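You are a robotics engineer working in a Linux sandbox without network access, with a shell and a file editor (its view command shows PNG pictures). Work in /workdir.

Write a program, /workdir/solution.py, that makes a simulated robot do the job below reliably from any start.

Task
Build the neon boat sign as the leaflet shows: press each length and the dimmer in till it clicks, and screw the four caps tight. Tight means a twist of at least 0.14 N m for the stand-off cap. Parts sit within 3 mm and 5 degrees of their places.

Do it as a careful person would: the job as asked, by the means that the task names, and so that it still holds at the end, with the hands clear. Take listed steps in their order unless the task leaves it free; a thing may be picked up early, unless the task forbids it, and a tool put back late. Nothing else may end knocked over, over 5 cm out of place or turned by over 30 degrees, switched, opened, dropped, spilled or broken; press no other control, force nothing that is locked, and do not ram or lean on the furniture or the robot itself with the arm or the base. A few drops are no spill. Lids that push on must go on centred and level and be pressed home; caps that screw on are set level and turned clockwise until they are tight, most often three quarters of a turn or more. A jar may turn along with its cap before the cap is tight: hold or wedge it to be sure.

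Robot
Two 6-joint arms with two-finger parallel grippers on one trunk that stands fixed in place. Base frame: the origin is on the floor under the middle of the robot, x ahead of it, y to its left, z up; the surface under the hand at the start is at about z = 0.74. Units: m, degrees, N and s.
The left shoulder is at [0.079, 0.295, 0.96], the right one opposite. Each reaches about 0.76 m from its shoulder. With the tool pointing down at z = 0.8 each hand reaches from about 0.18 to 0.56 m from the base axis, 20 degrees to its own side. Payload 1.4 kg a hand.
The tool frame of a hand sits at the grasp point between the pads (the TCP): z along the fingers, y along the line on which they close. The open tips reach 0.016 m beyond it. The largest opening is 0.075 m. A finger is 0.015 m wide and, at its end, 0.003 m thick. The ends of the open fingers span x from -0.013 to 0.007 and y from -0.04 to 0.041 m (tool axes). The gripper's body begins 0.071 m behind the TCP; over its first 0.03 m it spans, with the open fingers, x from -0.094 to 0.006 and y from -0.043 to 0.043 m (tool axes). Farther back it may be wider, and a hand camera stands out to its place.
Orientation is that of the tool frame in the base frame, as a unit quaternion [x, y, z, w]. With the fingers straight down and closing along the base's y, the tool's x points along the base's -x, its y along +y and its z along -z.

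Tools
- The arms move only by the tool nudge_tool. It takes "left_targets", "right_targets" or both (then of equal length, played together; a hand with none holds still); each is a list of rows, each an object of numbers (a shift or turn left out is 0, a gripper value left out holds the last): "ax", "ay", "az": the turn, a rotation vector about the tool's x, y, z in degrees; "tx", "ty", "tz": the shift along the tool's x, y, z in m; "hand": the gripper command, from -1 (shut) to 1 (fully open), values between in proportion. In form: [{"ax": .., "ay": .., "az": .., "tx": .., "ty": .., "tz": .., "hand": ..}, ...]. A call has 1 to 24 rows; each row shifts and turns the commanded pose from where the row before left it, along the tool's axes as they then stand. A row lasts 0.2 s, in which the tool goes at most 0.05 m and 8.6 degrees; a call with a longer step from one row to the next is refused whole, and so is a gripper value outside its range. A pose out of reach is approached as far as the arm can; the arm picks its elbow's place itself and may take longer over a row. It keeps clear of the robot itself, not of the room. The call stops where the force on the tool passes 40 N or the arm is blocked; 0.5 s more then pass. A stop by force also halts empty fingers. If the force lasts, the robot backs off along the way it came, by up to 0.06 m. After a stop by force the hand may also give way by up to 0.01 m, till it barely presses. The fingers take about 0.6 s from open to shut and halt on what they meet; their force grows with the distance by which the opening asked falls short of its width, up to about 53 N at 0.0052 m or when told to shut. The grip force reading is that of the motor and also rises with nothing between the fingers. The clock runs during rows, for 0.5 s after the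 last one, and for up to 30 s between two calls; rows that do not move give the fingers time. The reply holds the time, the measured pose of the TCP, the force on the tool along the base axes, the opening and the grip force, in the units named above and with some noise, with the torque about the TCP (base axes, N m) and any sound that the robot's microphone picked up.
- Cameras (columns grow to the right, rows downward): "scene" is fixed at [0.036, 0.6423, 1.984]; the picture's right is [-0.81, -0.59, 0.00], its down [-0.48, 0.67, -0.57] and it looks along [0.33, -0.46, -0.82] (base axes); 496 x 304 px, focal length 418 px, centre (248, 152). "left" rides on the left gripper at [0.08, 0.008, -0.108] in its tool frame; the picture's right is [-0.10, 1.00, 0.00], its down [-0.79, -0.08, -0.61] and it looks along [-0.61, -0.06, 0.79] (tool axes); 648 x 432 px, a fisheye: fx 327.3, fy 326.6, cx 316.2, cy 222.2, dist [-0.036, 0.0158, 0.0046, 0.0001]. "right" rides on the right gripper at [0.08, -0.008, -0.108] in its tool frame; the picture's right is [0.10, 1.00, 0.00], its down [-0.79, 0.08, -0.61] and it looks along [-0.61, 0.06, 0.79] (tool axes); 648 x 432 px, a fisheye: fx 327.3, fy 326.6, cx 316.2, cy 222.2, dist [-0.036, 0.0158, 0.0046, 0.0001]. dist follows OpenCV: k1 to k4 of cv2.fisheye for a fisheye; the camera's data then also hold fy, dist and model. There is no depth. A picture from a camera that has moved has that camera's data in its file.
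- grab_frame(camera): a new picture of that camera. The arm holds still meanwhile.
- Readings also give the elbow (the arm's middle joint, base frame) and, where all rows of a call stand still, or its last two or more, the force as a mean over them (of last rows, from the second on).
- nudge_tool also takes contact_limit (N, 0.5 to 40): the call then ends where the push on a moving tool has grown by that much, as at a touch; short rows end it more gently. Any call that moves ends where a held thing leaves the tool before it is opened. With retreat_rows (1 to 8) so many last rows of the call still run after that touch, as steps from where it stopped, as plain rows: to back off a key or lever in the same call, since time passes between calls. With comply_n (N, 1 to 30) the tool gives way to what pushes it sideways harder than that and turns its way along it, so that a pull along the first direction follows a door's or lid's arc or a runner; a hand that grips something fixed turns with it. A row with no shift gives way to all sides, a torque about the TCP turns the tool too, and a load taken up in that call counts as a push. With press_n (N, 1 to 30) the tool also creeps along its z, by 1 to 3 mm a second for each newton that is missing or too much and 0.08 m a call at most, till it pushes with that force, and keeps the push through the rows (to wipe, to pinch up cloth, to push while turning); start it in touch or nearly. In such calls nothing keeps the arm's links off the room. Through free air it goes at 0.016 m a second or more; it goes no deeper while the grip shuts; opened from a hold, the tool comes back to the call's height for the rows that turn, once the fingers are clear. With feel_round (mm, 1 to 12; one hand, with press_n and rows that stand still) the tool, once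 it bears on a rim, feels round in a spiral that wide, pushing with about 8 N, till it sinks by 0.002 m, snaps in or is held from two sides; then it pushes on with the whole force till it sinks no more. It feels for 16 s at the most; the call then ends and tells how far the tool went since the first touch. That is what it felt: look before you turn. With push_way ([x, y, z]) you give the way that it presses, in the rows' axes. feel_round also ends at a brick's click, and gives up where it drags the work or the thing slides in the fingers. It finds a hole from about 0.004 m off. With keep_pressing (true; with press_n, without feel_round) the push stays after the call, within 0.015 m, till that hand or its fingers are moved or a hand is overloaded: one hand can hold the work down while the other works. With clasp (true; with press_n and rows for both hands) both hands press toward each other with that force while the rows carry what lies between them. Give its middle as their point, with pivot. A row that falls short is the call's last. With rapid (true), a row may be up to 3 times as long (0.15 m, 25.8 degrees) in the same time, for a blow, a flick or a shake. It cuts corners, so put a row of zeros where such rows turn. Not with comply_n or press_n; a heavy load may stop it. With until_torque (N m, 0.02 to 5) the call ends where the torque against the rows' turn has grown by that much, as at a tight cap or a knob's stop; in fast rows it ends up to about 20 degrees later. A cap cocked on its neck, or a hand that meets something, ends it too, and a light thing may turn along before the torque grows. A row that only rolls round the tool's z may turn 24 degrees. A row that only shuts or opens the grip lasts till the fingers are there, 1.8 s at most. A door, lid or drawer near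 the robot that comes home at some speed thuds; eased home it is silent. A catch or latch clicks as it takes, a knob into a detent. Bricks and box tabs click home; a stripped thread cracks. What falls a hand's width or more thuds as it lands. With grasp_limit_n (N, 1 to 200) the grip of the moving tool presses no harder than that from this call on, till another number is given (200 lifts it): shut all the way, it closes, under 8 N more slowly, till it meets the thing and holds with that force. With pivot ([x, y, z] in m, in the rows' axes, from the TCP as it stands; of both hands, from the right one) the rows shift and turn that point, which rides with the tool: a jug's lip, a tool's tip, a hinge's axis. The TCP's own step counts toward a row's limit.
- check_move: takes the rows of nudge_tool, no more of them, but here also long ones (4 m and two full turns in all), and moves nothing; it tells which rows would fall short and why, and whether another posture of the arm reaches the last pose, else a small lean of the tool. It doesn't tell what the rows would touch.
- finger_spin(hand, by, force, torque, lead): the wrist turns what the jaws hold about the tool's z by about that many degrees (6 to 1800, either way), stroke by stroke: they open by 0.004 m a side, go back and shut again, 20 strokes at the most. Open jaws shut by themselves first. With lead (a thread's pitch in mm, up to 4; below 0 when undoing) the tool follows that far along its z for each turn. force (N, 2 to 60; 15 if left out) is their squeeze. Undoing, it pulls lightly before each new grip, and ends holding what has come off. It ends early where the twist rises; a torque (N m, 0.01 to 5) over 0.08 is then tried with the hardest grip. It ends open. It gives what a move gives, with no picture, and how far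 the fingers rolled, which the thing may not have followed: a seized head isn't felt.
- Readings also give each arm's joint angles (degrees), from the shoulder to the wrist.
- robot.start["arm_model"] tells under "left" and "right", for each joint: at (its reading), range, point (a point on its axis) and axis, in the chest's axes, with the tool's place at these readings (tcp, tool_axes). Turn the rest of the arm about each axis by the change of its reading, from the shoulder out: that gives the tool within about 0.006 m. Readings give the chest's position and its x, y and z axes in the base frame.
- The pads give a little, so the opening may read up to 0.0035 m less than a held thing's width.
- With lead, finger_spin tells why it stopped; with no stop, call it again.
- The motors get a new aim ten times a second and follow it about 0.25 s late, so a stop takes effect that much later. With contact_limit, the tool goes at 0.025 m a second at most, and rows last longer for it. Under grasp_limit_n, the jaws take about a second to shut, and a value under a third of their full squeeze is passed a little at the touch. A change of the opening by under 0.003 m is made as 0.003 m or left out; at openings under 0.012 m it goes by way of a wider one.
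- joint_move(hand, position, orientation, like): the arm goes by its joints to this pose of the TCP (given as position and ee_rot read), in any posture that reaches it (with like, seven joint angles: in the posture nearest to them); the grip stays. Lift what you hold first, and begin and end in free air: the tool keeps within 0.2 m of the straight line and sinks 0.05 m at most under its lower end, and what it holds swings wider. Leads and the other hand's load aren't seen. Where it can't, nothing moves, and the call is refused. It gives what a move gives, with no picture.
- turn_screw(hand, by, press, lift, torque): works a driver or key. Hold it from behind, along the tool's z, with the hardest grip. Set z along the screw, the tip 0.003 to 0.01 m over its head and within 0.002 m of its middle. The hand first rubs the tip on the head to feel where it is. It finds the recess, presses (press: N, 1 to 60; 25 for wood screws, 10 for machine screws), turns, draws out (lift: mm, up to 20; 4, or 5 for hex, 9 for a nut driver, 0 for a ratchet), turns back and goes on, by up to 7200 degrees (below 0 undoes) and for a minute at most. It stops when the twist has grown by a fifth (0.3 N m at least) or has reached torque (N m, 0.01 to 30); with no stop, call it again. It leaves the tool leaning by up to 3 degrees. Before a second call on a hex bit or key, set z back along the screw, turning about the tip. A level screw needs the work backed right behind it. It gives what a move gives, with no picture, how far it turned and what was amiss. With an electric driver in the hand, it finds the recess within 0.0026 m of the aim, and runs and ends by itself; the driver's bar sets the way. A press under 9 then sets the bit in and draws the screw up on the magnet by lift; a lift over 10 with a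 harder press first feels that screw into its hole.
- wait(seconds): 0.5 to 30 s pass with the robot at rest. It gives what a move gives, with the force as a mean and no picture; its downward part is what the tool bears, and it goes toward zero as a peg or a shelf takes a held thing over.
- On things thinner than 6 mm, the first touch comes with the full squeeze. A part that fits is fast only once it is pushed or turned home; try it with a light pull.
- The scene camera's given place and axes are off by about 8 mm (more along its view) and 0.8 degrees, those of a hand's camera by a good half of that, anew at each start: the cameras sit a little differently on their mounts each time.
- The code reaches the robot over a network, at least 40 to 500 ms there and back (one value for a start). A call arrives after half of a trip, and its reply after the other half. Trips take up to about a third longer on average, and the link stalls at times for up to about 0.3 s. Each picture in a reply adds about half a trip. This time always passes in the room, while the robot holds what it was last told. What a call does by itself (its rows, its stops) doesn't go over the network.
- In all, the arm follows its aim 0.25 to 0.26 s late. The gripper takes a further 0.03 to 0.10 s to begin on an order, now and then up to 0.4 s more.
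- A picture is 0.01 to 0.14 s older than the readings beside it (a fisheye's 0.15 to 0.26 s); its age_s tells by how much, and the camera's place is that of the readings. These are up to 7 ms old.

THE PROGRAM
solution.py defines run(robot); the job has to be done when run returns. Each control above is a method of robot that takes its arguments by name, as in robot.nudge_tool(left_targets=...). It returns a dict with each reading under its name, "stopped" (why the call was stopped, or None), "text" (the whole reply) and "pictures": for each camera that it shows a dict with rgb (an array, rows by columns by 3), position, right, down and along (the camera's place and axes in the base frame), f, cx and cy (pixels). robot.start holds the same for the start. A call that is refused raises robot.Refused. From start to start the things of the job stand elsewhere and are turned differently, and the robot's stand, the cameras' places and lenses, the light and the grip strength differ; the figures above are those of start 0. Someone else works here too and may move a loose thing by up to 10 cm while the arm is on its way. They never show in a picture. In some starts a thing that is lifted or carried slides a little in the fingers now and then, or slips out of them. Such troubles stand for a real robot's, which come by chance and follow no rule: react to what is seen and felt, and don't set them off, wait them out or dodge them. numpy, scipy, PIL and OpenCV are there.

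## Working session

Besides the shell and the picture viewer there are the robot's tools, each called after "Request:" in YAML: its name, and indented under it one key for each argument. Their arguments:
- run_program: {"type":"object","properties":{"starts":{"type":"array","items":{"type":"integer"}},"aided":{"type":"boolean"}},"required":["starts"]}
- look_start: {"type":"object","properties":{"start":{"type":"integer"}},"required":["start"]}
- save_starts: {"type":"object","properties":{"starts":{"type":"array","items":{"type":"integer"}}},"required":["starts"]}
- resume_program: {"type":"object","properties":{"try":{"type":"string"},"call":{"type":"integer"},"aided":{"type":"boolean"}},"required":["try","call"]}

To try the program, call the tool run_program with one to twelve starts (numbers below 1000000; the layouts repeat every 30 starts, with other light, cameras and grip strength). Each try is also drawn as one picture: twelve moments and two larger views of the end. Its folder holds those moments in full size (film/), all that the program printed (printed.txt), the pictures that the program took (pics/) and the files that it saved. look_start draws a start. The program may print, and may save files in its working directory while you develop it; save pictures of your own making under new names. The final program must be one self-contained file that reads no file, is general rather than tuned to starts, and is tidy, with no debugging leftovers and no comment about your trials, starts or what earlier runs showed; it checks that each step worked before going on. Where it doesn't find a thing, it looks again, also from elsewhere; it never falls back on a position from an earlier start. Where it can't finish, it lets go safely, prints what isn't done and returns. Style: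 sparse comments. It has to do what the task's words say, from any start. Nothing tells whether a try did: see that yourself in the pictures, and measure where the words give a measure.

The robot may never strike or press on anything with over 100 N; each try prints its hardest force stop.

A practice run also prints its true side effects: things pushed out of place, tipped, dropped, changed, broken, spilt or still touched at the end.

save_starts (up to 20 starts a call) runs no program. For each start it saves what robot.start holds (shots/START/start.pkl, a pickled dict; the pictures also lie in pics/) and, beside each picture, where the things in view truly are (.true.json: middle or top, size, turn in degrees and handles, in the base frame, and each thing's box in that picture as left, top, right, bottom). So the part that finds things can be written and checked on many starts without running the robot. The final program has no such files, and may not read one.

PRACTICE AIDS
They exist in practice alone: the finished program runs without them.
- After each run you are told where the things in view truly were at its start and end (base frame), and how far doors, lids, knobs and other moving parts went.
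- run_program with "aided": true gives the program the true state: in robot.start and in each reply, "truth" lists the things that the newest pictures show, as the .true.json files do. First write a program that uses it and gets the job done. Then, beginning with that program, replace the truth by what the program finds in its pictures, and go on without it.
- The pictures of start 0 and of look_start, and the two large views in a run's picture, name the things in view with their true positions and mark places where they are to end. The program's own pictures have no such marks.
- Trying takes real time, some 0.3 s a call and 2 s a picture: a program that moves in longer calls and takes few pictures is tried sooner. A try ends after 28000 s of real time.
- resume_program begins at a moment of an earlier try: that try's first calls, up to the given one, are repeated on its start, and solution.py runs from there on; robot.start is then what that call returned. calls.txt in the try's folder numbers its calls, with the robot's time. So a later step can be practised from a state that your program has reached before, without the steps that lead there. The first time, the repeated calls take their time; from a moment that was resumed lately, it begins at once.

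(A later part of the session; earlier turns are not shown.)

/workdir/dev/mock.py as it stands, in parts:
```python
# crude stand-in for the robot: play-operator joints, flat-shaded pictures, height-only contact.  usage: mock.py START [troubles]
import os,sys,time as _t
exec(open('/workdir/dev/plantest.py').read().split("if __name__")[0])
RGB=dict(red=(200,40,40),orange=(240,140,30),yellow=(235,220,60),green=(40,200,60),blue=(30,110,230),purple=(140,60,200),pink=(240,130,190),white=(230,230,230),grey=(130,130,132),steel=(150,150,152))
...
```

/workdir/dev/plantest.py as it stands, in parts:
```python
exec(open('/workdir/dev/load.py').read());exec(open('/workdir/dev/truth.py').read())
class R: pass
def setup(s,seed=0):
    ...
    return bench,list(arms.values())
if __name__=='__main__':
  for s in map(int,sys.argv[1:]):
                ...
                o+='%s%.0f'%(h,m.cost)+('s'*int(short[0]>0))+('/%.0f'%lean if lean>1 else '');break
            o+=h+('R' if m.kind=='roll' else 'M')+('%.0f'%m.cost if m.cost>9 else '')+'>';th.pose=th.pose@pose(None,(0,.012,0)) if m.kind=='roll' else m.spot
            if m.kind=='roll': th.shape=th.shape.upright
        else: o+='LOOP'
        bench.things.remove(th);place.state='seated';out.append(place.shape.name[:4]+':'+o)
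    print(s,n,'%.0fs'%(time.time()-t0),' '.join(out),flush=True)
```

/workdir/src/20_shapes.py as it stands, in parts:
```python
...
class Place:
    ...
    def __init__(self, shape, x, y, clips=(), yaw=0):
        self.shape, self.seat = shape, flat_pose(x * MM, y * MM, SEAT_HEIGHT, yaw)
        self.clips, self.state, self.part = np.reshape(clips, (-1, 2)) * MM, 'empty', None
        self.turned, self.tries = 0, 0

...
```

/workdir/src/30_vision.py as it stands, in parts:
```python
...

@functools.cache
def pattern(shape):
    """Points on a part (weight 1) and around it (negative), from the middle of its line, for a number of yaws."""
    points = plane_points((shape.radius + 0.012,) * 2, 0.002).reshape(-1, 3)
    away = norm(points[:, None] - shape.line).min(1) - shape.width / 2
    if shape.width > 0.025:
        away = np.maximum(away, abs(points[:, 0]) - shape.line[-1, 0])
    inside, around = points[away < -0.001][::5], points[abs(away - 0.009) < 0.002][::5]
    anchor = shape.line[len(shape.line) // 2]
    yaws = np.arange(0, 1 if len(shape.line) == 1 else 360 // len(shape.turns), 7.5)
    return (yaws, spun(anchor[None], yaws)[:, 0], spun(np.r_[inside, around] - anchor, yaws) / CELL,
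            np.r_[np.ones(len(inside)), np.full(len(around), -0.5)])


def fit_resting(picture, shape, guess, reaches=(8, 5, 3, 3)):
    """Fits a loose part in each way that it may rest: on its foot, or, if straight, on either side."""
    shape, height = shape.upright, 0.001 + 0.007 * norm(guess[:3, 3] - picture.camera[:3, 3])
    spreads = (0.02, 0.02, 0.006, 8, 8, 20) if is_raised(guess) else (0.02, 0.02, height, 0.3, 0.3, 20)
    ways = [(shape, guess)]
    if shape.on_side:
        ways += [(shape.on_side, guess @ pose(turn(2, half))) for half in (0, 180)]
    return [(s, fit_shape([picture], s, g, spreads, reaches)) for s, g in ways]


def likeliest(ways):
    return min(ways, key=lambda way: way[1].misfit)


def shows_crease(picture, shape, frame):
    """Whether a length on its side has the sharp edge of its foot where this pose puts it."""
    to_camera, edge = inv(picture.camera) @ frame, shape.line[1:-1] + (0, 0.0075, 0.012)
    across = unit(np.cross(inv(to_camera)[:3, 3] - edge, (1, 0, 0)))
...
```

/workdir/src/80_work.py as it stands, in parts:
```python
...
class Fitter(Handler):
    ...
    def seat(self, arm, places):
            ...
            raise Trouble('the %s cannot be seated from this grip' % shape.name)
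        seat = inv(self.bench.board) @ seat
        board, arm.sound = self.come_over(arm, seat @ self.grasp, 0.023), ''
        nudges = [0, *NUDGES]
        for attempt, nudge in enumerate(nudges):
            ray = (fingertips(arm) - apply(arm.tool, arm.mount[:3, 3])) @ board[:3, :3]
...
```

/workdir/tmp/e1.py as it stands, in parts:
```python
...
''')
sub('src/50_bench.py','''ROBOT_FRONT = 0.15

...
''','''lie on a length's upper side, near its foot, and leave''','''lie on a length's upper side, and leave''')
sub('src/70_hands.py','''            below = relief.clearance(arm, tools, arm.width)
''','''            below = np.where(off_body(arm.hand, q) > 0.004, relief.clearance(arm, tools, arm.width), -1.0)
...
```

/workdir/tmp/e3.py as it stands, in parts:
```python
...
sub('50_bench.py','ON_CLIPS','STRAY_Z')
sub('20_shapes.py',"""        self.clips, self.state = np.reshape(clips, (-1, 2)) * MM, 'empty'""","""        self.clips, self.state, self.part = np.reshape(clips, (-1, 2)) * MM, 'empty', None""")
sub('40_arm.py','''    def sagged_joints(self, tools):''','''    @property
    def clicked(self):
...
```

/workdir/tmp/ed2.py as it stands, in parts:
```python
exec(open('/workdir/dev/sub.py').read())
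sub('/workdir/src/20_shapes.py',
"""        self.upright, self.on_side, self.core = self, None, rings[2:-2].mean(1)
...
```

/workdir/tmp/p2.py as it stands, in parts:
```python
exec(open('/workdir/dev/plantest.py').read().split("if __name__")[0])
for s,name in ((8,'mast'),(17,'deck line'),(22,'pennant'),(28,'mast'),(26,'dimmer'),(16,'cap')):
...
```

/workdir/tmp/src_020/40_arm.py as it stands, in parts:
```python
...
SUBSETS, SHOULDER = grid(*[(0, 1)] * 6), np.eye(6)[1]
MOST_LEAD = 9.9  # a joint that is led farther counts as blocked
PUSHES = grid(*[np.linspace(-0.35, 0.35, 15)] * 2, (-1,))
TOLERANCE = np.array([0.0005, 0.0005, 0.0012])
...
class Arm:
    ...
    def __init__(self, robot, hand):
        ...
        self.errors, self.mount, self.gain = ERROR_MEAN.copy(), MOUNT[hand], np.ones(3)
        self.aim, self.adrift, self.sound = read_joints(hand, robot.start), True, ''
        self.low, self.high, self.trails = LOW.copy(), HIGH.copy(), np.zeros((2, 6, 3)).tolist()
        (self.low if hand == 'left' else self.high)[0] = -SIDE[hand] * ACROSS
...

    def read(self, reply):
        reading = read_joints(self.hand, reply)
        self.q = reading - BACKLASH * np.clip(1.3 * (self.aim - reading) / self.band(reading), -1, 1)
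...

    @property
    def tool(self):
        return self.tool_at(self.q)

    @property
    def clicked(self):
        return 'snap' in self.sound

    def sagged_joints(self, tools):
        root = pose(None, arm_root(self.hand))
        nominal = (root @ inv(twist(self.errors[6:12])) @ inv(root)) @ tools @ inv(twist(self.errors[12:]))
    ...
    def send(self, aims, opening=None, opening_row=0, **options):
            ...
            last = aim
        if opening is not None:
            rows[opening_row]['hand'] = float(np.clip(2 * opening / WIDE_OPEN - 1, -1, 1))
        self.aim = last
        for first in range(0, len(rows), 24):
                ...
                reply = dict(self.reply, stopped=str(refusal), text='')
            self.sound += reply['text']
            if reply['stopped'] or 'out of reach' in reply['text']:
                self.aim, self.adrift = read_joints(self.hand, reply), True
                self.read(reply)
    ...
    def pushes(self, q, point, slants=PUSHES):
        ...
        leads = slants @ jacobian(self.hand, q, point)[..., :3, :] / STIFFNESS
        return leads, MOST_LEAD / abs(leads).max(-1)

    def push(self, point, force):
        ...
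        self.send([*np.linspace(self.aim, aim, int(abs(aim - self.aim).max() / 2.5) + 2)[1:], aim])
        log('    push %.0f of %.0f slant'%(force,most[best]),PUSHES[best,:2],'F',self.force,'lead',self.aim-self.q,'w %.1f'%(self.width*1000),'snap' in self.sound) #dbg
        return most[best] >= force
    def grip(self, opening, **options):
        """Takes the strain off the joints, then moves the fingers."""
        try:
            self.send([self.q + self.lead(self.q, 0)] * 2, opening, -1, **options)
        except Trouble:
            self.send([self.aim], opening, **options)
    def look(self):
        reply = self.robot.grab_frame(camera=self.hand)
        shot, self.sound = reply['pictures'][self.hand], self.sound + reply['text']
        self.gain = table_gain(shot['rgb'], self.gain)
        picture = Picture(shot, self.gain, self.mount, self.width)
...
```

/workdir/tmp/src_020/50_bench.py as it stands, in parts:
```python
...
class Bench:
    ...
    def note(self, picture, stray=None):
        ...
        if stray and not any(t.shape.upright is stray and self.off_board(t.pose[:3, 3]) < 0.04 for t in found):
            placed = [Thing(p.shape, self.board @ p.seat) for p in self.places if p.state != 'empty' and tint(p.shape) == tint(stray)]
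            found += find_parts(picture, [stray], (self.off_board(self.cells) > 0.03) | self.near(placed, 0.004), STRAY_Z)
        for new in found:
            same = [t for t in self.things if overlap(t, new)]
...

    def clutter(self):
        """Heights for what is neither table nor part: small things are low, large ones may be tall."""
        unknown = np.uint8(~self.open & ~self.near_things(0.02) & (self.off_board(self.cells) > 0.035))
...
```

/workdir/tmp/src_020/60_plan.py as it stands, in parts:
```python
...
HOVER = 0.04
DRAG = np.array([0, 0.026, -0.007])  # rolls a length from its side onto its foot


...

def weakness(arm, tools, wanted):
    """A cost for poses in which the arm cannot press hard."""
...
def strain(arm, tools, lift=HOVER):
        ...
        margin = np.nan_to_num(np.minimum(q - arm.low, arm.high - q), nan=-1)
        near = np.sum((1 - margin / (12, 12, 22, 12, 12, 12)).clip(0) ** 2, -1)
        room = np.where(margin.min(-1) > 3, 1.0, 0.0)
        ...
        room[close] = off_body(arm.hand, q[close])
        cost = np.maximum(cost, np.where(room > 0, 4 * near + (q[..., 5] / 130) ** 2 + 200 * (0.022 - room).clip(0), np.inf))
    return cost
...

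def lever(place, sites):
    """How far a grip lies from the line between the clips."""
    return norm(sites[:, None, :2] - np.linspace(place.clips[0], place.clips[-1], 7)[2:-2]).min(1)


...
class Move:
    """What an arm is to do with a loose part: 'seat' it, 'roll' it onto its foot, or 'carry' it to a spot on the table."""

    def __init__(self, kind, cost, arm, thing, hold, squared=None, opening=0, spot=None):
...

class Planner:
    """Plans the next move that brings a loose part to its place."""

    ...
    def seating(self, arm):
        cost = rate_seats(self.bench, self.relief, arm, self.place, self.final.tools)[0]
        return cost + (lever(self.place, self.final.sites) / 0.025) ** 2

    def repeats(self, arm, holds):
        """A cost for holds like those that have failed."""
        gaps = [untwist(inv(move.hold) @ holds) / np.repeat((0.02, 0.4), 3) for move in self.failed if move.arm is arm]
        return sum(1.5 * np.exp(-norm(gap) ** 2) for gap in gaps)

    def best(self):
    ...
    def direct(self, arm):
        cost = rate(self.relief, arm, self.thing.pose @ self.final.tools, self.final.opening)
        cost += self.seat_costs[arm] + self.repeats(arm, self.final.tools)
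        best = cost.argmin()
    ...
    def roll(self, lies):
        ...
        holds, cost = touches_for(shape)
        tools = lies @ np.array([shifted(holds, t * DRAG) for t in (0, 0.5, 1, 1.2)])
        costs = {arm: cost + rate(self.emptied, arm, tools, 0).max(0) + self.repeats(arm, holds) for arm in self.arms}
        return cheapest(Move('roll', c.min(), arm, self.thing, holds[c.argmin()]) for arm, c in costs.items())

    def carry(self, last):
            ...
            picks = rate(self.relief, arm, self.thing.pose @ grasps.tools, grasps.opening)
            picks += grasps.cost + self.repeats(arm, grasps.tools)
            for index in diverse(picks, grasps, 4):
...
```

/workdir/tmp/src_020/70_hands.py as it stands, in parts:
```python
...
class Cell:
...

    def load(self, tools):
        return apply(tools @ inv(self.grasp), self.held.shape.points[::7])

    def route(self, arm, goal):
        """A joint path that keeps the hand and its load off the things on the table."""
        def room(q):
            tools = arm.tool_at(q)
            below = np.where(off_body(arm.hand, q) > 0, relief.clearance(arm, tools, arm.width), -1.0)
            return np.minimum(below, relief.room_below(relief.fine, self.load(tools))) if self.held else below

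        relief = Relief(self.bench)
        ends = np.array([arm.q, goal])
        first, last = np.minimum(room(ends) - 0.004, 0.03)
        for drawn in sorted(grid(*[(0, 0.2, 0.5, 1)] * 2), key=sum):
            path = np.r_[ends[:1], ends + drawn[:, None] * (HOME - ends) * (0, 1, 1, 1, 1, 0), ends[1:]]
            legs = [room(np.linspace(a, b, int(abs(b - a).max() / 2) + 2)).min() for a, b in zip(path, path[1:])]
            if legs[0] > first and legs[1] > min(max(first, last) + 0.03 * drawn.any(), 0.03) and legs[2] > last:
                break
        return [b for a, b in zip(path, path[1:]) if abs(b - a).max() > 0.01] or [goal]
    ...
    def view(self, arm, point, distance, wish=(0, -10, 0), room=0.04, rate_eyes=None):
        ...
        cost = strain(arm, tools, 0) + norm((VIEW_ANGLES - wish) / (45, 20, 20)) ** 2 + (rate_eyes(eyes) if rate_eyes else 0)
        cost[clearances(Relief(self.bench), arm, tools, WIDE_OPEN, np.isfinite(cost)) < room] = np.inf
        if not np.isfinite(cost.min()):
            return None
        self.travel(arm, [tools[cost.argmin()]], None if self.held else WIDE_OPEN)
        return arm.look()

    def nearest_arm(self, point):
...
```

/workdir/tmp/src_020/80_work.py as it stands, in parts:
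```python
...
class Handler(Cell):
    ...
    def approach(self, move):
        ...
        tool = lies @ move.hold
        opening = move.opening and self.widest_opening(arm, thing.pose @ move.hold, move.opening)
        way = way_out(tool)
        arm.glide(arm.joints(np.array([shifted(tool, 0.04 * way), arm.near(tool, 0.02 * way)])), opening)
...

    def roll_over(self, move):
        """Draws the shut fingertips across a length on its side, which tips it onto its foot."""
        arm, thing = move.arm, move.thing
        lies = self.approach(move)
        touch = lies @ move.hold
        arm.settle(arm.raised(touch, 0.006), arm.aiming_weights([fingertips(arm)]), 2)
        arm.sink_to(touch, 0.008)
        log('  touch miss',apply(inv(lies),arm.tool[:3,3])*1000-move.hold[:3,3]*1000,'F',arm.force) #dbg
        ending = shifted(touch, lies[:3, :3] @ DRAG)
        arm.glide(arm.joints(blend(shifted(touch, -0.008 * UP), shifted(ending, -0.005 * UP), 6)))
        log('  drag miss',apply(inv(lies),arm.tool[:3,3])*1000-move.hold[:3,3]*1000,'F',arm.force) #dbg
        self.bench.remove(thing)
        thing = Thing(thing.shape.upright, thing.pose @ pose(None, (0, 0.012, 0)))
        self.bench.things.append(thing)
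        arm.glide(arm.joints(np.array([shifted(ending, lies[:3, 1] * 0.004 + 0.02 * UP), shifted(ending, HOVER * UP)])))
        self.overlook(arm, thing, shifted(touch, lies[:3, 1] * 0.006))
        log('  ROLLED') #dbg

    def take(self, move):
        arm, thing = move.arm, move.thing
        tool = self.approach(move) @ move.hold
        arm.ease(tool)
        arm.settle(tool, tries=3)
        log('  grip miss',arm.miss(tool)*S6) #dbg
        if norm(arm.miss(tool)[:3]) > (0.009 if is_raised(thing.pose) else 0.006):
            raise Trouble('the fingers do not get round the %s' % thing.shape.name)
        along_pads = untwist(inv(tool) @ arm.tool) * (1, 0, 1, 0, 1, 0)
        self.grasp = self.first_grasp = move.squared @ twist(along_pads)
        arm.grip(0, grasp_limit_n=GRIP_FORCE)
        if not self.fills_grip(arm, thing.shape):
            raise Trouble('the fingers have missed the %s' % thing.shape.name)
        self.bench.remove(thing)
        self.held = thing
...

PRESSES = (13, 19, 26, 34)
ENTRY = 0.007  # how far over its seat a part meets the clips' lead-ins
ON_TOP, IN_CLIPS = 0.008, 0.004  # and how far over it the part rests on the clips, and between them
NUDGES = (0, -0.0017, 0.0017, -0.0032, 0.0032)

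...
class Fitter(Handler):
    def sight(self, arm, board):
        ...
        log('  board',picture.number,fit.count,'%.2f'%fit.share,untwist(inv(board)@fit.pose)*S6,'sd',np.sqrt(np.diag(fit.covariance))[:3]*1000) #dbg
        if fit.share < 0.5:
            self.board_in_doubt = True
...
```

```bash
cd /workdir; grep -h "out of reach" runs/01[5-9]*/log.txt runs/020*/log.txt | cut -c1-260 | sort | uniq | head -20; cat > tmp/oo.py <<'E'
exec(open('/workdir/dev/load.py').read())
import glob
rows=[]
for d in sorted(glob.glob('/workdir/runs/01[5-9]*')+glob.glob('/workdir/runs/020*')):
    try: shots,calls=pickle.load(open(d+'/calls.pkl','rb'))
    except Exception as e: continue
    for i,(n,name,k,r) in enumerate(calls):
        if name=='nudge_tool' and 'out of reach' in r['text']:
            h='left' if 'left_targets' in k else 'right';T=k[h+'_targets']
            print(d[-11:],n,len(T),[('%.1f/%.1f'%(1000*np.linalg.norm([t['tx'],t['ty'],t['tz']]),np.linalg.norm([t['ax'],t['ay'],t['az']])),t.get('hand')) for t in T][-3:],[l[:150] for l in r['text'].splitlines() if 'reach' in l])
E
python3 tmp/oo.py | cut -c1-330 | head -30
```

```text
    raise Trouble('a pose is out of reach')
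  #1004 nudge_tool: right hand out of reach, approached as far as the arm can: row 2 (row 2: the arm would meet the robot's body; short by 0.003 m and 1.0 degrees)
  #101 nudge_tool: left hand out of reach, approached as far as the arm can: row 1 (row 1: the arm would meet the robot's body; short by 0.011 m and 3.0 degrees)
  #1011 nudge_tool: left hand out of reach, approached as far as the arm can: row 1 (row 1: the arm would meet the robot's body; short by 0.01 m and 1.0 degrees)
  #204 nudge_tool: left hand out of reach, approached as far as the arm can: row 1 (row 1: the arm can't take that pose from this posture; short by 0.0 m and 3.0 degrees)
  #232 nudge_tool: right hand out of reach, approached as far as the arm can: row 3 (row 3: the arm would meet the robot's body; short by 0.004 m and 1.0 degrees)
  #287 nudge_tool: left hand out of reach, approached as far as the arm can: row 5 (row 5: the arm would meet the robot's body; short by 0.001 m and 3.0 degrees)
  #293 nudge_tool: left hand out of reach, approached as far as the arm can: row 5 (row 5: the arm would meet the robot's body; short by 0.001 m and 3.0 degrees)
  #299 nudge_tool: left hand out of reach, approached as far as the arm can: row 5 (row 5: the arm would meet the robot's body; short by 0.001 m and 5.0 degrees)
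  #305 nudge_tool: left hand out of reach, approached as far as the arm can: row 5 (row 5: the arm would meet the robot's body; short by 0.001 m and 3.0 degrees)
  #630 nudge_tool: left hand out of reach, approached as far as the arm can: row 7 (row 7: the arm would meet the robot's body; short by 0.001 m and 3.0 degrees)
  #636 nudge_tool: left hand out of reach, approached as far as the arm can: row 8 (row 8: the arm would meet the robot's body; short by 0.002 m and 8.0 degrees)
  #642 nudge_tool: left hand out of reach, approached as far as the arm can: row 7 (row 7: the arm would meet the robot's body; short by 0.002 m and 5.0 degrees)
  #90 nudge_tool: left hand out of reach, approached as far as the arm can: row 10 (row 10: the arm would meet the robot's body; short by 0.007 m and 2.0 degrees)
  #91 nudge_tool: left hand out of reach, approached as far as the arm can: row 1 (row 1: the arm would meet the robot's body; short by 0.008 m and 3.0 degrees)
  #93 nudge_tool: left hand out of reach, approached as far as the arm can: row 1 (row 1: the arm would meet the robot's body; short by 0.013 m and 3.0 degrees)
  #95 nudge_tool: left hand out of reach, approached as far as the arm can: row 1 (row 1: the arm would meet the robot's body; short by 0.013 m and 3.0 degrees)
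  #950 nudge_tool: left hand out of reach, approached as far as the arm can: row 1 (row 1: the arm would meet the robot's body; short by 0.012 m and 2.0 degrees)
  #97 nudge_tool: left hand out of reach, approached as far as the arm can: row 1 (row 1: the arm would meet the robot's body; short by 0.012 m and 3.0 degrees)
  #99 nudge_tool: left hand out of reach, approached as far as the arm can: row 1 (row 1: the arm would meet the robot's body; short by 0.012 m and 3.0 degrees)
/015_start4 99 1 [('0.0/0.0', -0.36)] ["right hand out of reach, approached as far as the arm can: row 1 (row 1: the arm can't take that pose from this posture; short by 0.0 m and 3.0 degree"]
/016_start0 204 1 [('0.0/0.0', -0.19999999999999996)] ["left hand out of reach, approached as far as the arm can: row 1 (row 1: the arm can't take that pose from this posture; short by 0.0 m and 3.0 degrees"]
/016_start3 232 7 [('7.9/1.3', None), ('3.3/0.5', None), ('0.0/0.0', None)] ["right hand out of reach, approached as far as the arm can: row 3 (row 3: the arm would meet the robot's body; short by 0.004 m and 1.0 degrees)"]
/018_start9 90 15 [('3.8/0.3', None), ('1.6/0.1', None), ('0.0/0.0', None)] ["left hand out of reach, approached as far as the arm can: row 10 (row 10: the arm would meet the robot's body; short by 0.007 m and 2.0 degrees)"]
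/018_start9 91 6 [('3.8/0.3', None), ('1.6/0.1', None), ('0.0/0.0', None)] ["left hand out of reach, approached as far as the arm can: row 1 (row 1: the arm would meet the robot's body; short by 0.008 m and 3.0 degrees)"]
/018_start9 93 6 [('3.8/0.3', None), ('1.6/0.1', None), ('0.0/0.0', None)] ["left hand out of reach, approached as far as the arm can: row 1 (row 1: the arm would meet the robot's body; short by 0.013 m and 3.0 degrees)"]
/018_start9 95 6 [('3.8/0.3', None), ('1.6/0.1', None), ('0.0/0.0', None)] ["left hand out of reach, approached as far as the arm can: row 1 (row 1: the arm would meet the robot's body; short by 0.013 m and 3.0 degrees)"]
/018_start9 97 6 [('3.8/0.3', None), ('1.6/0.1', None), ('0.0/0.0', None)] ["left hand out of reach, approached as far as the arm can: row 1 (row 1: the arm would meet the robot's body; short by 0.012 m and 3.0 degrees)"]
/018_start9 99 6 [('3.8/0.3', None), ('1.6/0.1', None), ('0.0/0.0', None)] ["left hand out of reach, approached as far as the arm can: row 1 (row 1: the arm would meet the robot's body; short by 0.012 m and 3.0 degrees)"]
/018_start9 101 6 [('3.8/0.3', None), ('1.6/0.1', None), ('0.0/0.0', None)] ["left hand out of reach, approached as far as the arm can: row 1 (row 1: the arm would meet the robot's body; short by 0.011 m and 3.0 degrees)"]
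/020_start1 630 18 [('1.2/1.9', None), ('0.5/0.8', None), ('0.0/0.0', None)] ["left hand out of reach, approached as far as the arm can: row 7 (row 7: the arm would meet the robot's body; short by 0.001 m and 3.0 degrees)"]
/020_start1 636 18 [('1.2/1.9', None), ('0.5/0.8', None), ('0.0/0.0', None)] ["left hand out of reach, approached as far as the arm can: row 8 (row 8: the arm would meet the robot's body; short by 0.002 m and 8.0 degrees)"]
/020_start1 642 18 [('1.2/1.9', None), ('0.5/0.8', None), ('0.0/0.0', None)] ["left hand out of reach, approached as far as the arm can: row 7 (row 7: the arm would meet the robot's body; short by 0.002 m and 5.0 degrees)"]
/020_start1 950 2 [('26.3/3.2', None), ('0.0/0.0', None)] ["left hand out of reach, approached as far as the arm can: row 1 (row 1: the arm would meet the robot's body; short by 0.012 m and 2.0 degrees)"]
/020_start1 1011 2 [('23.9/2.5', None), ('0.0/0.0', None)] ["left hand out of reach, approached as far as the arm can: row 1 (row 1: the arm would meet the robot's body; short by 0.01 m and 1.0 degrees)"]
020_start28 287 18 [('1.4/2.0', None), ('0.6/0.8', None), ('0.0/0.0', None)] ["left hand out of reach, approached as far as the arm can: row 5 (row 5: the arm would meet the robot's body; short by 0.001 m and 3.0 degrees)"]
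020_start28 293 18 [('1.3/2.0', None), ('0.6/0.8', None), ('0.0/0.0', None)] ["left hand out of reach, approached as far as the arm can: row 5 (row 5: the arm would meet the robot's body; short by 0.001 m and 3.0 degrees)"]
020_start28 299 18 [('1.4/2.0', None), ('0.6/0.8', None), ('0.0/0.0', None)] ["left hand out of reach, approached as far as the arm can: row 5 (row 5: the arm would meet the robot's body; short by 0.001 m and 5.0 degrees)"]
020_start28 305 18 [('1.4/2.0', None), ('0.6/0.8', None), ('0.0/0.0', None)] ["left hand out of reach, approached as far as the arm can: row 5 (row 5: the arm would meet the robot's body; short by 0.001 m and 3.0 degrees)"]
020_start28 1004 4 [('14.6/2.9', None), ('14.5/2.9', None), ('0.0/0.0', None)] ["right hand out of reach, approached as far as the arm can: row 2 (row 2: the arm would meet the robot's body; short by 0.003 m and 1.0 degrees)"]
```

```bash
cd /workdir; cp -r src tmp/src_020b; cat > tmp/ed3.py <<'E'
exec(open('/workdir/dev/sub.py').read())
P='/workdir/src/%s.py'
sub(P%'20_shapes',
"""        self.clips, self.state, self.part = np.reshape(clips, (-1, 2)) * MM, 'empty', None
""","""        self.clips, self.state = np.reshape(clips, (-1, 2)) * MM, 'empty'
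""")
sub(P%'40_arm',
"""MOST_LEAD = 9.9  # a joint that is led farther counts as blocked
""","""MOST_LEAD = np.repeat((9.9, 7.8), 3)  # a joint that is led farther counts as blocked
MOST_PUSH, BODY_GAP = 44, 0.012
""",
"""        self.aim, self.adrift, self.sound = read_joints(hand, robot.start), True, ''
""","""        self.aim, self.adrift, self.clicked = read_joints(hand, robot.start), True, False
""",
"""    @property
    def clicked(self):
        return 'snap' in self.sound

""","",
"""    def read(self, reply):
""","""    def hear(self, reply):
        self.clicked |= 'snap' in reply['text']

    def read(self, reply):
""",
"""        if opening is not None:
            rows[opening_row]['hand'] = float(np.clip(2 * opening / WIDE_OPEN - 1, -1, 1))
""","""        for row, width in zip(rows[opening_row:], () if opening is None else np.atleast_1d(opening)):
            row['hand'] = float(np.clip(2 * width / WIDE_OPEN - 1, -1, 1))
""",
"""            self.sound += reply['text']
            if reply""","""            self.hear(reply)
            if reply""",
"""        self.sound += reply['text']
        self.read(reply)
""","""        self.hear(reply)
        self.read(reply)
""",
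"""        shot, self.sound = reply['pictures'][self.hand], self.sound + reply['text']
""","""        self.hear(reply)
        shot = reply['pictures'][self.hand]
""",
"""        return leads, MOST_LEAD / abs(leads).max(-1)
""","""        most = np.minimum(1 / (abs(leads) / MOST_LEAD).max(-1), MOST_PUSH)
        room, left = off_body(self.hand, q)[..., None], off_body(self.hand, q[..., None, :] + leads * most[..., None])
        return leads, most * np.where(left < np.minimum(room, BODY_GAP), (room - BODY_GAP).clip(0) / (room - left).clip(1e-9), 1)
""",
"""'snap' in self.sound) #dbg""","""self.clicked) #dbg""",
'''        """Takes the strain off the joints, then moves the fingers."""
        try:
            self.send([self.q + self.lead(self.q, 0)] * 2, opening, -1, **options)
''','''        """Moves the fingers; before they open, it takes the strain off the joints."""
        try:
            self.send([self.q + self.lead(self.q, 0)] * 2 if opening else [self.aim], opening, -1, **options)
''')
sub(P%'50_bench',
"""            placed = [Thing(p.shape, self.board @ p.seat) for p in self.places if p.state != 'empty' and tint(p.shape) == tint(stray)]
            found += find_parts(picture, [stray], (self.off_board(self.cells) > 0.03) | self.near(placed, 0.004), STRAY_Z)
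""","""            found += self.strays(picture, stray)
""",
"""    def clutter(self):
""",'''    def strays(self, picture, shape):
        """Parts of a kind that lie about on the board. One that has fallen into its place is noted as loose there."""
        def share_over(thing, place):
            line = apply(inv(self.board @ place.seat) @ thing.pose, thing.shape.line)
            return np.mean(norm((line[:, None] - place.shape.line)[..., :2]).min(1) < (0.005 if place.state == 'empty' else 0.009))

        filled = [p for p in self.places if p.state != 'empty' and tint(p.shape) == tint(shape)]
        skip = (self.off_board(self.cells) > 0.03) | self.near([Thing(p.shape, self.board @ p.seat) for p in filled], 0.004)
        found = [t for t in find_parts(picture, [shape], skip, STRAY_Z) if all(share_over(t, p) < 0.5 for p in filled)]
        for thing, place in itertools.product(found, self.places):
            if place.state == 'empty' and place.shape is thing.shape and thing in found and share_over(thing, place) == 1:
                place.state = 'loose'
                found.remove(thing)
        return found

    def clutter(self):
''')
s=open(P%'60_plan').read()
a,b=s.index('@functools.cache\ndef touches_for'),s.index('def weakness')
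s=s[:a]+'''@functools.cache
def touches_for(shape):
    """Poses in which one fingertip lies on a length's upper side, near its foot, and leaves it room to roll."""
    about, skew, pitch, roll, along = grid((0, 180), (0, -15, 15, -30, 30), PITCHES, (0, 8, 16), (-0.3, 0, 0.3)).T
    rot = turn(2, skew) @ turn(0, -roll) @ turn(2, about) @ turn(1, -pitch) @ DOWN
    points = apply(pose(rot), np.where(about[:, None, None], *(finger(FINGER_POINTS, side, SPREAD[0]) for side in (-1, 1))))
    flat, early, late = (points @ turn(0, -angle)[:, 2] for angle in (0, 20, 60))
    rows, corner = np.arange(len(rot)), early.argmin(1)
    clear = (flat.min(1) > flat[rows, corner] - 0.001) & (late.min(1) > late[rows, corner] - 0.001)
    spots = np.c_[along * shape.line[-1, 0], np.tile((0.0035, 0.012), (len(rot), 1))]
    cost = ((pitch - 5) / 38) ** 2 + (skew / 25) ** 2 + ((roll - 6) / 12) ** 2 + 2 * abs(along)
    return pose(rot, spots - points[rows, corner])[clear], cost[clear]


@functools.cache
def pokes_for(shape):
    """Poses, openings and costs for pressing a part about its middle: with shut fingertips, or one at each end of a chord."""
    sites = []
    for a, b in itertools.combinations_with_replacement(shape.line[1:-1], 2):
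        span, off = norm(b - a), norm((a + b) / 2 - shape.centre)
        if off < 0.025 if span == 0 else off < 0.005 and 0.016 < span < WIDE_OPEN + 0.003:
            headings = np.degrees(np.arctan2(*(b - a)[1::-1])) + np.array([90, 270]) if span else np.arange(0, 360, 20)
            sites += [(*(a + b)[:2] / 2, heading, max(round(span - 0.003, 3), 0), off) for heading in headings]
    (x, y, heading, opening, off), pitch = np.repeat(sites, len(PITCHES), 0).T, np.tile(PITCHES, len(sites))
    hands = pose(turn(1, -np.array(PITCHES)) @ DOWN)
    hands[:, :3, 3] = [-p[p[:, 2] < p[:, 2].min() + 0.0005].mean(0) for p in apply(hands, fingers(0))]
    tools = flat_pose(x, y, shape.height, heading) @ np.tile(hands, (len(sites), 1, 1))
    return tools, opening, (pitch / 30) ** 2 + (off / 0.006) ** 2 + (opening / 0.06) ** 2


'''+s[b:]
open(P%'60_plan','w').write(s)
sub(P%'60_plan',
"""DRAG = np.array([0, 0.026, -0.007])  # rolls a length from its side onto its foot
""","""SPREAD = np.linspace(0.013, 0.063, 6)  # openings by which one finger draws a length from its side onto its foot
""",
"""(12, 12, 22, 12, 12, 12)""","""(12, 12, 28, 12, 12, 12)""",
"""200 * (0.022 - room).clip(0), np.inf))""","""(4 - room / 0.007).clip(0) ** 2, np.inf))""",
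'''def lever(place, sites):
    """How far a grip lies from the line between the clips."""
    return norm(sites[:, None, :2] - np.linspace(place.clips[0], place.clips[-1], 7)[2:-2]).min(1)
''','''def lever(shape, sites):
    """A cost for grips far from a part's middle, which tilt it when it is pressed."""
    off = norm(sites - shape.centre)
    return (off ** 2 - off.min() ** 2) / 0.014 ** 2


def repeats(failed, arm, holds):
    """A cost for holds like those that have failed."""
    gaps = [untwist(inv(move.hold) @ holds) / np.repeat((0.02, 0.4), 3) for move in failed if move.arm is arm]
    return sum(1.5 * np.exp(-norm(gap) ** 2) for gap in gaps)
''',
"""        return cost + (lever(self.place, self.final.sites) / 0.025) ** 2

    def repeats(self, arm, holds):
        \"\"\"A cost for holds like those that have failed.\"\"\"
        gaps = [untwist(inv(move.hold) @ holds) / np.repeat((0.02, 0.4), 3) for move in self.failed if move.arm is arm]
        return sum(1.5 * np.exp(-norm(gap) ** 2) for gap in gaps)
""","""        return cost + lever(self.place.shape, self.final.sites)
""",
"self.repeats(arm, self.final.tools)","repeats(self.failed, arm, self.final.tools)",
"self.repeats(arm, grasps.tools)","repeats(self.failed, arm, grasps.tools)",
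"""        tools = lies @ np.array([shifted(holds, t * DRAG) for t in (0, 0.5, 1, 1.2)])
        costs = {arm: cost + rate(self.emptied, arm, tools, 0).max(0) + self.repeats(arm, holds) for arm in self.arms}
        return cheapest(Move('roll', c.min(), arm, self.thing, holds[c.argmin()]) for arm, c in costs.items())
""","""        tools, moves = shifted(lies @ holds, -0.003 * UP), []
        for arm in self.arms:
            costs = cost + strain(arm, tools) + repeats(self.failed, arm, holds)
            for opening in np.arange(SPREAD[0], SPREAD[-1] + 0.006, 0.005):
                costs[clearances(self.emptied, arm, tools, opening, np.isfinite(costs)) < 0] = np.inf
            moves.append(Move('roll', costs.min(), arm, self.thing, holds[costs.argmin()], opening=SPREAD[0]))
        return cheapest(moves)
""",
'''    """What an arm is to do with a loose part: 'seat' it, 'roll' it onto its foot, or 'carry' it to a spot on the table."""
''','''    """What an arm is to do with a part: 'seat' it, 'roll' it onto its foot, 'carry' it to a spot on the table,
    or press it home, by a 'poke' or a 'regrip'."""
''',
"""class Planner:
""",'''def plan_press(bench, arms, place, failed):
    """Plans how to press a part that lies loose in its place; each kind of move that has failed counts against it."""
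    shape, relief, moves = place.shape, Relief(bench), []
    grasps = grasps_for(shape)
    kinds = {'poke': pokes_for(shape), 'regrip': (grasps.tools, grasps.opening - 0.002, grasps.cost + lever(shape, grasps.sites) + 3)}
    for arm, (kind, (holds, openings, cost)) in itertools.product(arms, kinds.items()):
        tools = bench.board @ place.seat @ holds
        cost = cost + rate(relief, arm, shifted(tools, (kind == 'poke') * MM * UP), openings) + repeats(failed, arm, holds)
        cost += weakness(arm, tools, np.isfinite(cost)) + sum(1.5 + (move.arm is arm) for move in failed if move.kind == kind)
        moves.append(Move(kind, cost.min(), arm, None, holds[cost.argmin()], opening=openings[cost.argmin()]))
    return cheapest(moves)


class Planner:
''')
sub(P%'70_hands',
"""            tools = arm.tool_at(q)
            below = np.where(off_body(arm.hand, q) > 0, relief.clearance(arm, tools, arm.width), -1.0)
            return np.minimum(below, relief.room_below(relief.fine, self.load(tools))) if self.held else below
""","""            tools = arm.tool_at(q)
            below = relief.clearance(arm, tools, arm.width)
            if self.held:
                below = np.minimum(below, relief.room_below(relief.fine, self.load(tools)))
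            return np.c_[below, off_body(arm.hand, q) + 0.01]
""",
"""        for drawn in sorted(grid(*[(0, 0.2, 0.5, 1)] * 2), key=sum):
""","""        for drawn in sorted(grid(*[(0, 0.2, 0.5, 1)] * 2), key=sum):
            needs = (first, np.minimum(np.maximum(first, last) + 0.03 * drawn.any(), 0.03), last)
""",
"""            legs = [room(np.linspace(a, b, int(abs(b - a).max() / 2) + 2)).min() for a, b in zip(path, path[1:])]
            if legs[0] > first and legs[1] > min(max(first, last) + 0.03 * drawn.any(), 0.03) and legs[2] > last:
""","""            if all(np.all(room(np.linspace(a, b, int(abs(b - a).max() / 2) + 2)) > need) for a, b, need in zip(path, path[1:], needs)):
""",
'''        """A joint path that keeps the hand and its load off the things on the table."""''',
'''        """A joint path that keeps the hand and its load off the things on the table, and off the robot."""''',
"""        cost[clearances(Relief(self.bench), arm, tools, WIDE_OPEN, np.isfinite(cost)) < room] = np.inf
        if not np.isfinite(cost.min()):
            return None
        self.travel(arm, [tools[cost.argmin()]], None if self.held else WIDE_OPEN)
        return arm.look()
""","""        hidden = np.all(abs(np.linspace(eyes, point, 12)) < np.add(BASE_CORNER, 0.02), -1).any(0)
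        cost[hidden | (clearances(Relief(self.bench), arm, tools, WIDE_OPEN, np.isfinite(cost)) < room)] = np.inf
        with contextlib.suppress(Trouble):
            if np.isfinite(cost.min()):
                self.travel(arm, [tools[cost.argmin()]], None if self.held else WIDE_OPEN)
                return arm.look()
        return None
""",
"""    def load(self, tools):
""","""    @property
    def clicked(self):
        return any(arm.clicked for arm in self.arms.values())

    def listen_anew(self):
        for arm in self.arms.values():
            arm.clicked = False

    def load(self, tools):
""")
s=open(P%'80_work').read()
a,b=s.index('    def roll_over'),s.index('    def take')
s=s[:a]+'''    def roll_over(self, move):
        """Sets one fingertip on a length that lies on its side and spreads the fingers, which tips it onto its foot."""
        arm, thing = move.arm, move.thing
        lies = self.approach(move)
        touch = lies @ move.hold
        arm.settle(arm.raised(touch, 0.006), arm.aiming_weights([fingertips(arm)]), 2)
        arm.sink_to(touch, 0.003 + 0.025 * jacobian(arm.hand, arm.q)[2, 1] ** 2)
        log('  touch miss',apply(inv(lies),arm.tool[:3,3])*1000-move.hold[:3,3]*1000,'F',arm.force) #dbg
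        self.bench.remove(thing)
        thing = Thing(thing.shape.upright, thing.pose @ pose(None, (0, 0.0135, 0)))
        self.bench.things.append(thing)
        arm.send(np.linspace(arm.aim, arm.aim + arm.nod(arm.q, 0.005), len(SPREAD))[1:], SPREAD[1:])
        log('  drag miss',apply(inv(lies),arm.tool[:3,3])*1000-move.hold[:3,3]*1000,'F',arm.force,'w',arm.width) #dbg
        arm.glide(arm.joints(np.array([shifted(touch, height * UP) for height in (0.015, HOVER)])))
        self.overlook(arm, thing, shifted(touch, lies[:3, 1] * 0.012))
        log('  ROLLED') #dbg

'''+s[b:]
a=s.index('    def press_from_above')
s=s[:a]+'''    def press_again(self, move, place):
        """Presses a part that lies loose between its clips: with the fingertips on its top, or with a new grip."""
        arm, tool = move.arm, place.seat @ move.hold
        log('TOP',place.shape.name,arm.hand,move.kind,move.opening,move.hold[:3,3]*1000,'cost %.1f'%move.cost,'tilt %.0f'%angle_between(tool[:3,2],-UP),'t',self.robot.time,'call',self.robot.count) #dbg
        board = self.come_over(arm, tool, 0.022, move.opening)
        if move.kind == 'poke':
            arm.settle(arm.raised(shifted(board @ tool, 0.002 * UP), 0.008), arm.aiming_weights([fingertips(arm)]), 2)
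            arm.sink_to(board @ tool, 0.002)
        else:
            arm.settle(arm.near(board @ tool, 0.02 * UP), tries=2)
            self.close_on(arm, shifted(board @ tool, MM * UP), place.shape, 0.006)
        log('  touch',(apply(inv(board),arm.tool[:3,3])-tool[:3,3])*1000,'F',arm.force) #dbg
        self.press(arm, fingertips(arm) if move.kind == 'poke' else apply(board @ place.seat, place.shape.centre))
        log('  PRESSED',place.shape.name,self.clicked) #dbg
        if move.kind == 'regrip':
            arm.grip(move.opening)
        self.back_out(arm)
        self.note_click(place)
        if place.state != 'seated':
            raise Trouble('the %s does not click' % place.shape.name)
'''
a,b=s.index('    def press(self'),s.index('    def bring')
s=s[:a]+'''    def press(self, arm, middle):
        """Presses harder and harder till the click, at last leaning over beyond the part's middle; then eases off."""
        rest, beyond = arm.aim, middle + 0.8 * (middle - fingertips(arm)) * (1, 1, 0)
        with contextlib.suppress(Trouble):
            for force in PRESSES:
                if self.clicked or not arm.push(middle, force) or norm(arm.force) > HARD_ENOUGH:
                    break
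            if not self.clicked and norm(beyond - middle) > 0.004:
                arm.push(beyond, force)
        arm.jump(rest)

    def note_click(self, place):
        if self.clicked and place.shape.name != 'cap':
            place.state = 'seated'
        self.listen_anew()

'''+s[b:]
open(P%'80_work','w').write(s)
sub(P%'80_work',
"""        opening = move.opening and self.widest_opening(arm, thing.pose @ move.hold, move.opening)
""","""        opening = move.opening if move.kind == 'roll' else self.widest_opening(arm, thing.pose @ move.hold, move.opening)
""",
"""    def take(self, move):
        arm, thing = move.arm, move.thing
        tool = self.approach(move) @ move.hold
        arm.ease(tool)
        arm.settle(tool, tries=3)
        log('  grip miss',arm.miss(tool)*S6) #dbg
        if norm(arm.miss(tool)[:3]) > (0.009 if is_raised(thing.pose) else 0.006):
            raise Trouble('the fingers do not get round the %s' % thing.shape.name)
        along_pads = untwist(inv(tool) @ arm.tool) * (1, 0, 1, 0, 1, 0)
        self.grasp = self.first_grasp = move.squared @ twist(along_pads)
        arm.grip(0, grasp_limit_n=GRIP_FORCE)
        if not self.fills_grip(arm, thing.shape):
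            raise Trouble('the fingers have missed the %s' % thing.shape.name)
""",'''    def close_on(self, arm, tool, shape, leeway):
        """Comes down around a part and grips it; gives how far the hand was off along its pads."""
        arm.ease(tool)
        arm.settle(tool, tries=3)
        log('  grip miss',arm.miss(tool)*S6) #dbg
        if norm(arm.miss(tool)[:3]) > leeway:
            raise Trouble('the fingers do not get round the %s' % shape.name)
        along_pads = untwist(inv(tool) @ arm.tool) * (1, 0, 1, 0, 1, 0)
        arm.grip(0, grasp_limit_n=GRIP_FORCE)
        if not self.fills_grip(arm, shape):
            raise Trouble('the fingers have missed the %s' % shape.name)
        return twist(along_pads)

    def take(self, move):
        arm, thing = move.arm, move.thing
        tool = self.approach(move) @ move.hold
        self.grasp = self.first_grasp = move.squared @ self.close_on(arm, tool, thing.shape, 0.009 if is_raised(thing.pose) else 0.006)
''',
"PRESSES = (13, 19, 26, 34)\n","PRESSES, HARD_ENOUGH = (14, 22, 30, 37, MOST_PUSH), 32  # N\n",
"""ON_TOP, IN_CLIPS = 0.008, 0.004  # and how far over it the part rests on the clips, and between them
""","""ON_TOP = 0.008  # and how far over it the part rests on the clips
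""",
"if fit.share < 0.5:\n            self.board_in_doubt","if fit.share < 0.45:\n            self.board_in_doubt",
"""        if arm.clicked:
            return board, 0 * points""","""        if self.clicked:
            return board, 0 * points""",
"""        seat, arm.sound = inv(self.bench.board) @ seat, ''
""","""        seat = inv(self.bench.board) @ seat
        self.listen_anew()
""",
"""        place.state, place.part, place.turned = 'seated' if arm.clicked else 'loose', self.held, 0
        self.let_go(arm, self.widest_opening(arm, self.bench.board @ inv(board) @ arm.tool, place.shape.width + 0.006))
""","""        place.state, place.turned = 'loose', 0
        self.let_go(arm, self.widest_opening(arm, self.bench.board @ inv(board) @ arm.tool, place.shape.width + 0.006))
        self.note_click(place)
""",
"""            if not arm.clicked and off[:, 2].mean() < max(0.007, short + 0.0025):
                self.press(arm)
                log('  PRESSED',place.shape.name,arm.clicked,""","""            if not self.clicked and off[:, 2].mean() < max(0.007, short + 0.0025):
                self.press(arm, apply(board @ seat, place.shape.centre))
                log('  PRESSED',place.shape.name,self.clicked,""")
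sub(P%'85_caps',
"LEAST_TURN, MOST_TURN = 500, 1700","LEAST_TURN, MOST_TURN = 900, 1700",
"strain(arm, tools).mean() / 2","strain(arm, tools).max() / 2",
"""        arm.settle(arm.raised(tool, CAP_LIFT), ABOUT_CAP, 0.7, 3)
        arm.sink_to(tool, 0)
""","""        arm.settle(arm.near(tool, CAP_LIFT * UP), ABOUT_CAP, 0.7, 3)
        arm.ease(tool)
""",
"""        if arm.width < 0.01:
""","""        if arm.width < 0.01 and place.turned < 100 and place.tries > 1:
""",
"[arm.raised(board @ tools[0], CAP_LIFT)]","[arm.near(board @ tools[0], CAP_LIFT * UP)]",
"""self.come_over(arm, tools[0], CAP_LIFT, opening), False""","""self.come_over(arm, tools[0], arm.near(self.bench.board @ tools[0], CAP_LIFT * UP), opening), False""")
sub(P%'80_work',
'''    def come_over(self, arm, tool, height, opening=None):
        """Goes to this far over a pose on the board, and notes if the board has shifted."""
        board = self.bench.board
        self.travel(arm, [shifted(board @ tool, HOVER * UP), arm.raised(shifted(board @ tool, ENTRY * UP), height - ENTRY)], opening)
''','''    def come_over(self, arm, tool, above, opening=None):
        """Goes to a pose above one on the board, and notes if the board has shifted."""
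        board = self.bench.board
        self.travel(arm, [shifted(board @ tool, HOVER * UP), above], opening)
''',
"""        seat = inv(self.bench.board) @ seat
        self.listen_anew()
        return self.come_over(arm, seat @ self.grasp, 0.023), seat, short
""","""        above, seat = arm.raised(shifted(seat @ self.grasp, ENTRY * UP), 0.016), inv(self.bench.board) @ seat
        self.listen_anew()
        return self.come_over(arm, seat @ self.grasp, above), seat, short
""",
"""        board = self.come_over(arm, tool, 0.022, move.opening)
""","""        board = self.come_over(arm, tool, arm.near(self.bench.board @ tool, 0.02 * UP), move.opening)
""")
sub(P%'90_job',
"MISHAPS = (Trouble, ValueError)","MISHAPS = (Trouble, ValueError, cv2.error)",
"in (2, 4))","in (3, 5))",
"""                planned = self.plan(places)
                if planned:
""","""                planned = self.plan(places)
                if planned or any(place.state == 'loose' for place in places):
""",
"""        for place in places:
            if place.state == 'loose':
                return self.screw_tight(place) if place.shape.name == 'cap' else self.press_from_above(place)
        move, place = self.plan(places) or self.search(places)
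        self.move = move
""","""        planned = all(place.state == 'empty' for place in places) and (self.plan(places) or self.search(places))
        for place in places:
            if place.state == 'loose':
                return self.fasten(place)
        self.move, place = move, _ = planned
""",
"""    def advance(self, places):
""","""    def fasten(self, place):
        if place.shape.name == 'cap':
            return self.screw_tight(place)
        self.move = plan_press(self.bench, self.arms.values(), place, self.failed)
        if not self.move:
            raise Trouble('there is no room to press the %s' % place.shape.name)
        self.press_again(self.move, place)

    def advance(self, places):
""")
E
python3 tmp/ed3.py && grep -n "sound\|\.part\b\|IN_CLIPS\|DRAG" src/*.py; sed -n '/def advance/,/def clear_hand/p' src/90_job.py
```

```text
    def advance(self, places):
        """One move toward filling one of these like places."""
        planned = all(place.state == 'empty' for place in places) and (self.plan(places) or self.search(places))
        for place in places:
            if place.state == 'loose':
                return self.fasten(place)
        self.move, place = move, _ = planned
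        log('MOVE',place.shape.name,move.arm.hand,'cost %.1f'%move.cost,move.kind,None if move.spot is None else move.spot[:2,3],'from',move.thing.pose[:3,3],'to',place.seat[:2,3],'hold',move.hold[:3,3]*1000,'tilt %.0f'%angle_between(move.hold[:3,2],-UP),'t',self.robot.time,'call',self.robot.count) #dbg
        if move.kind == 'roll':
            return self.roll_over(move)
        self.take(move)
        if move.kind == 'carry':
            self.put(move.arm, move.spot)
        elif place.shape.name == 'cap':
            self.set_on_stud(move.arm, place)
        else:
            self.seat(move.arm, [place] + [p for p in places if p is not place and p not in move.thing.misfits])

    def clear_hand(self, arm):
```

```bash
cd /workdir; cat > tmp/ed4.py <<'E'
exec(open('/workdir/dev/sub.py').read())
P='/workdir/src/%s.py'
sub(P%'90_job',
"""        self.move, place = move, _ = planned
""","""        move, place = planned
        self.move = move
""",
"""    def fasten(self, place):
""","""    def fasten(self, place):
        place.tries += 1
""",
"""        while setbacks < TRIES * len(places) and (unfilled := [place for place in places if place.state != 'seated']):
""","""        for place in places:
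            place.tries = 0
        while setbacks < TRIES * len(places) and (unfilled := [p for p in places if p.state != 'seated' and p.tries < TRIES - 1]):
""")
sub(P%'85_caps',
"""[place.tries % min(len(options), 3)]
        place.tries += 1
""","""[(place.tries - 1) % min(len(options), 3)]
""")
sub('/workdir/dev/plantest.py',
"(0,.012,0)","(0,.0135,0)",
"""        bench.things.remove(th);place.state='seated';out.append(place.shape.name[:4]+':'+o)""",
"""        bench.things.remove(th)
        if PRESS and place.shape.name!='cap':
            place.state='loose';f=[]
            for k in range(2):
                m=plan_press(bench,arms,place,f);f+=[m]*bool(m);o+='(%s%s%.0f/%.0f)'%(m.kind[0].upper(),m.arm.hand[0],m.cost,m.opening*1000) if m else '(-)'
        place.state='seated';out.append(place.shape.name[:4]+':'+o)""",
"if __name__=='__main__':","PRESS=os.environ.get('PRESS')\nif __name__=='__main__':",
"class R: pass","import os\nclass R: pass")
E
python3 tmp/ed4.py; export OMP_NUM_THREADS=1; PRESS=1 python3 dev/plantest.py 1 10 & PRESS=1 python3 dev/plantest.py 20 26; wait
```

```text
1 29 20s wave:r1(Pr0/0)(Pl2/17) wave:r0(Pl0/17)(Pr2/0) hull:lM15>l1(Pr1/0)(Rr3/19) deck:lR>l1(Pr0/0)(Pr3/0) mast:rR>r0(Pr0/17)(Pr3/0) penn:lR16>lM19>r1(Pr0/0)(Pr3/0) jib:r0(Pr1/57)(Rr3/19) main:r1(Pr1/65)(Rr4/19) hori:rR>r0(Pr0/0)(Pl2/0) sun:rM>r1(Pr1/58)(Pl4/58) long:lR>l0(Pr0/0)(Pl2/0) shor:lR>l2(Pr0/0)(Pl2/0) gull:r3s(Pr1/18)(Pr3/18) gull:rM>r3s(Pr1/22)(Pr3/22) dimm:r3(Pr1/22)(Rr5/33) cap:r2:75 cap:r2:142 cap:r1:135 cap:r0:15
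20 31 25s wave:r1(Pr0/0)(Pr3/0) wave:r1(Pr1/17)(Pl3/0) hull:lM>r1(Pr1/0)(Rr3/19) deck:lR>lM>r1(Pr0/0)(Pr3/0) mast:rR>r0(Pr0/0)(Pr3/0) penn:lR>l1(Pr0/0)(Pl2/0) jib:lM>r1(Pr1/58)(Rr3/19) main:lM>r1(Pr1/60)(Rr3/19) hori:rR>r0(Pr0/0)(Pl2/0) sun:rM11>r1(Pr1/58)(Pl3/58) long:lR>r1(Pr0/0)(Pl2/0) shor:lR>l4/5(Pr0/0)(Pl2/0) gull:r3s(Pr0/18)(Pl2/18) gull:r4s(Pl0/18)(Pr2/18) dimm:lM>r2(Pr0/22)(Pr3/22) cap:r0:75 cap:r0:120 cap:r0:142 cap:r4:7
10 28 23s wave:r1(Pr0/17)(Pl2/0) wave:rM>r1(Pr0/17)(Pr3/0) hull:r0(Pr1/0)(Rr3/19) deck:lR>l0(Pr0/0)(Pl2/0) mast:r0(Pr1/0)(Pl3/0) penn:lR>lM>r5/10(Pr1/17)(Pr4/0) jib:l1(Pr2/58)(Rl4/19) main:lM>r0(Pr2/60)(Rr3/19) hori:rR>r1(Pr0/0)(Pr3/0) sun:r1(Pr1/60)(Rr4/19) long:lR>lM>r1(Pr0/0)(Pr3/0) shor:lR>r5(Pr0/0)(Pr3/0) gull:r6s(Pr1/18)(Pr5/0) gull:r3s(Pr1/18)(Pr4/0) dimm:l2(Pl2/26)(Rl4/33) cap:r0:142 cap:r1:135 cap:r1:142 cap:r1:67
26 30 24s wave:l0(Pr0/17)(Pl2/0) wave:r1(Pr0/17)(Pr3/0) hull:l0(Pr1/0)(Pl3/0) deck:lR>l1(Pr0/0)(Pl2/0) mast:lR>l2(Pr1/0)(Pl3/0) penn:rR>r6/16(Pr2/0)(Pr4/0) jib:lM>l1(Pr2/58)(Rl4/19) main:lM>r1(Pr2/65)(Rr3/19) hori:rR>rM>r1(Pr0/0)(Pr3/0) sun:r1(Pr1/58)(Rr4/19) long:lR>lM13>r1(Pr0/0)(Pr3/0) shor:lR>l3(Pr0/0)(Pr3/0) gull:rM>r4s(Pr1/18)(Pr5/0) gull:r3s(Pr1/18)(Pr5/0) dimm:NONE(Pl2/22)(Rl4/33) cap:r1:142 cap:r1:135 cap:r0:142 cap:r4:0
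```

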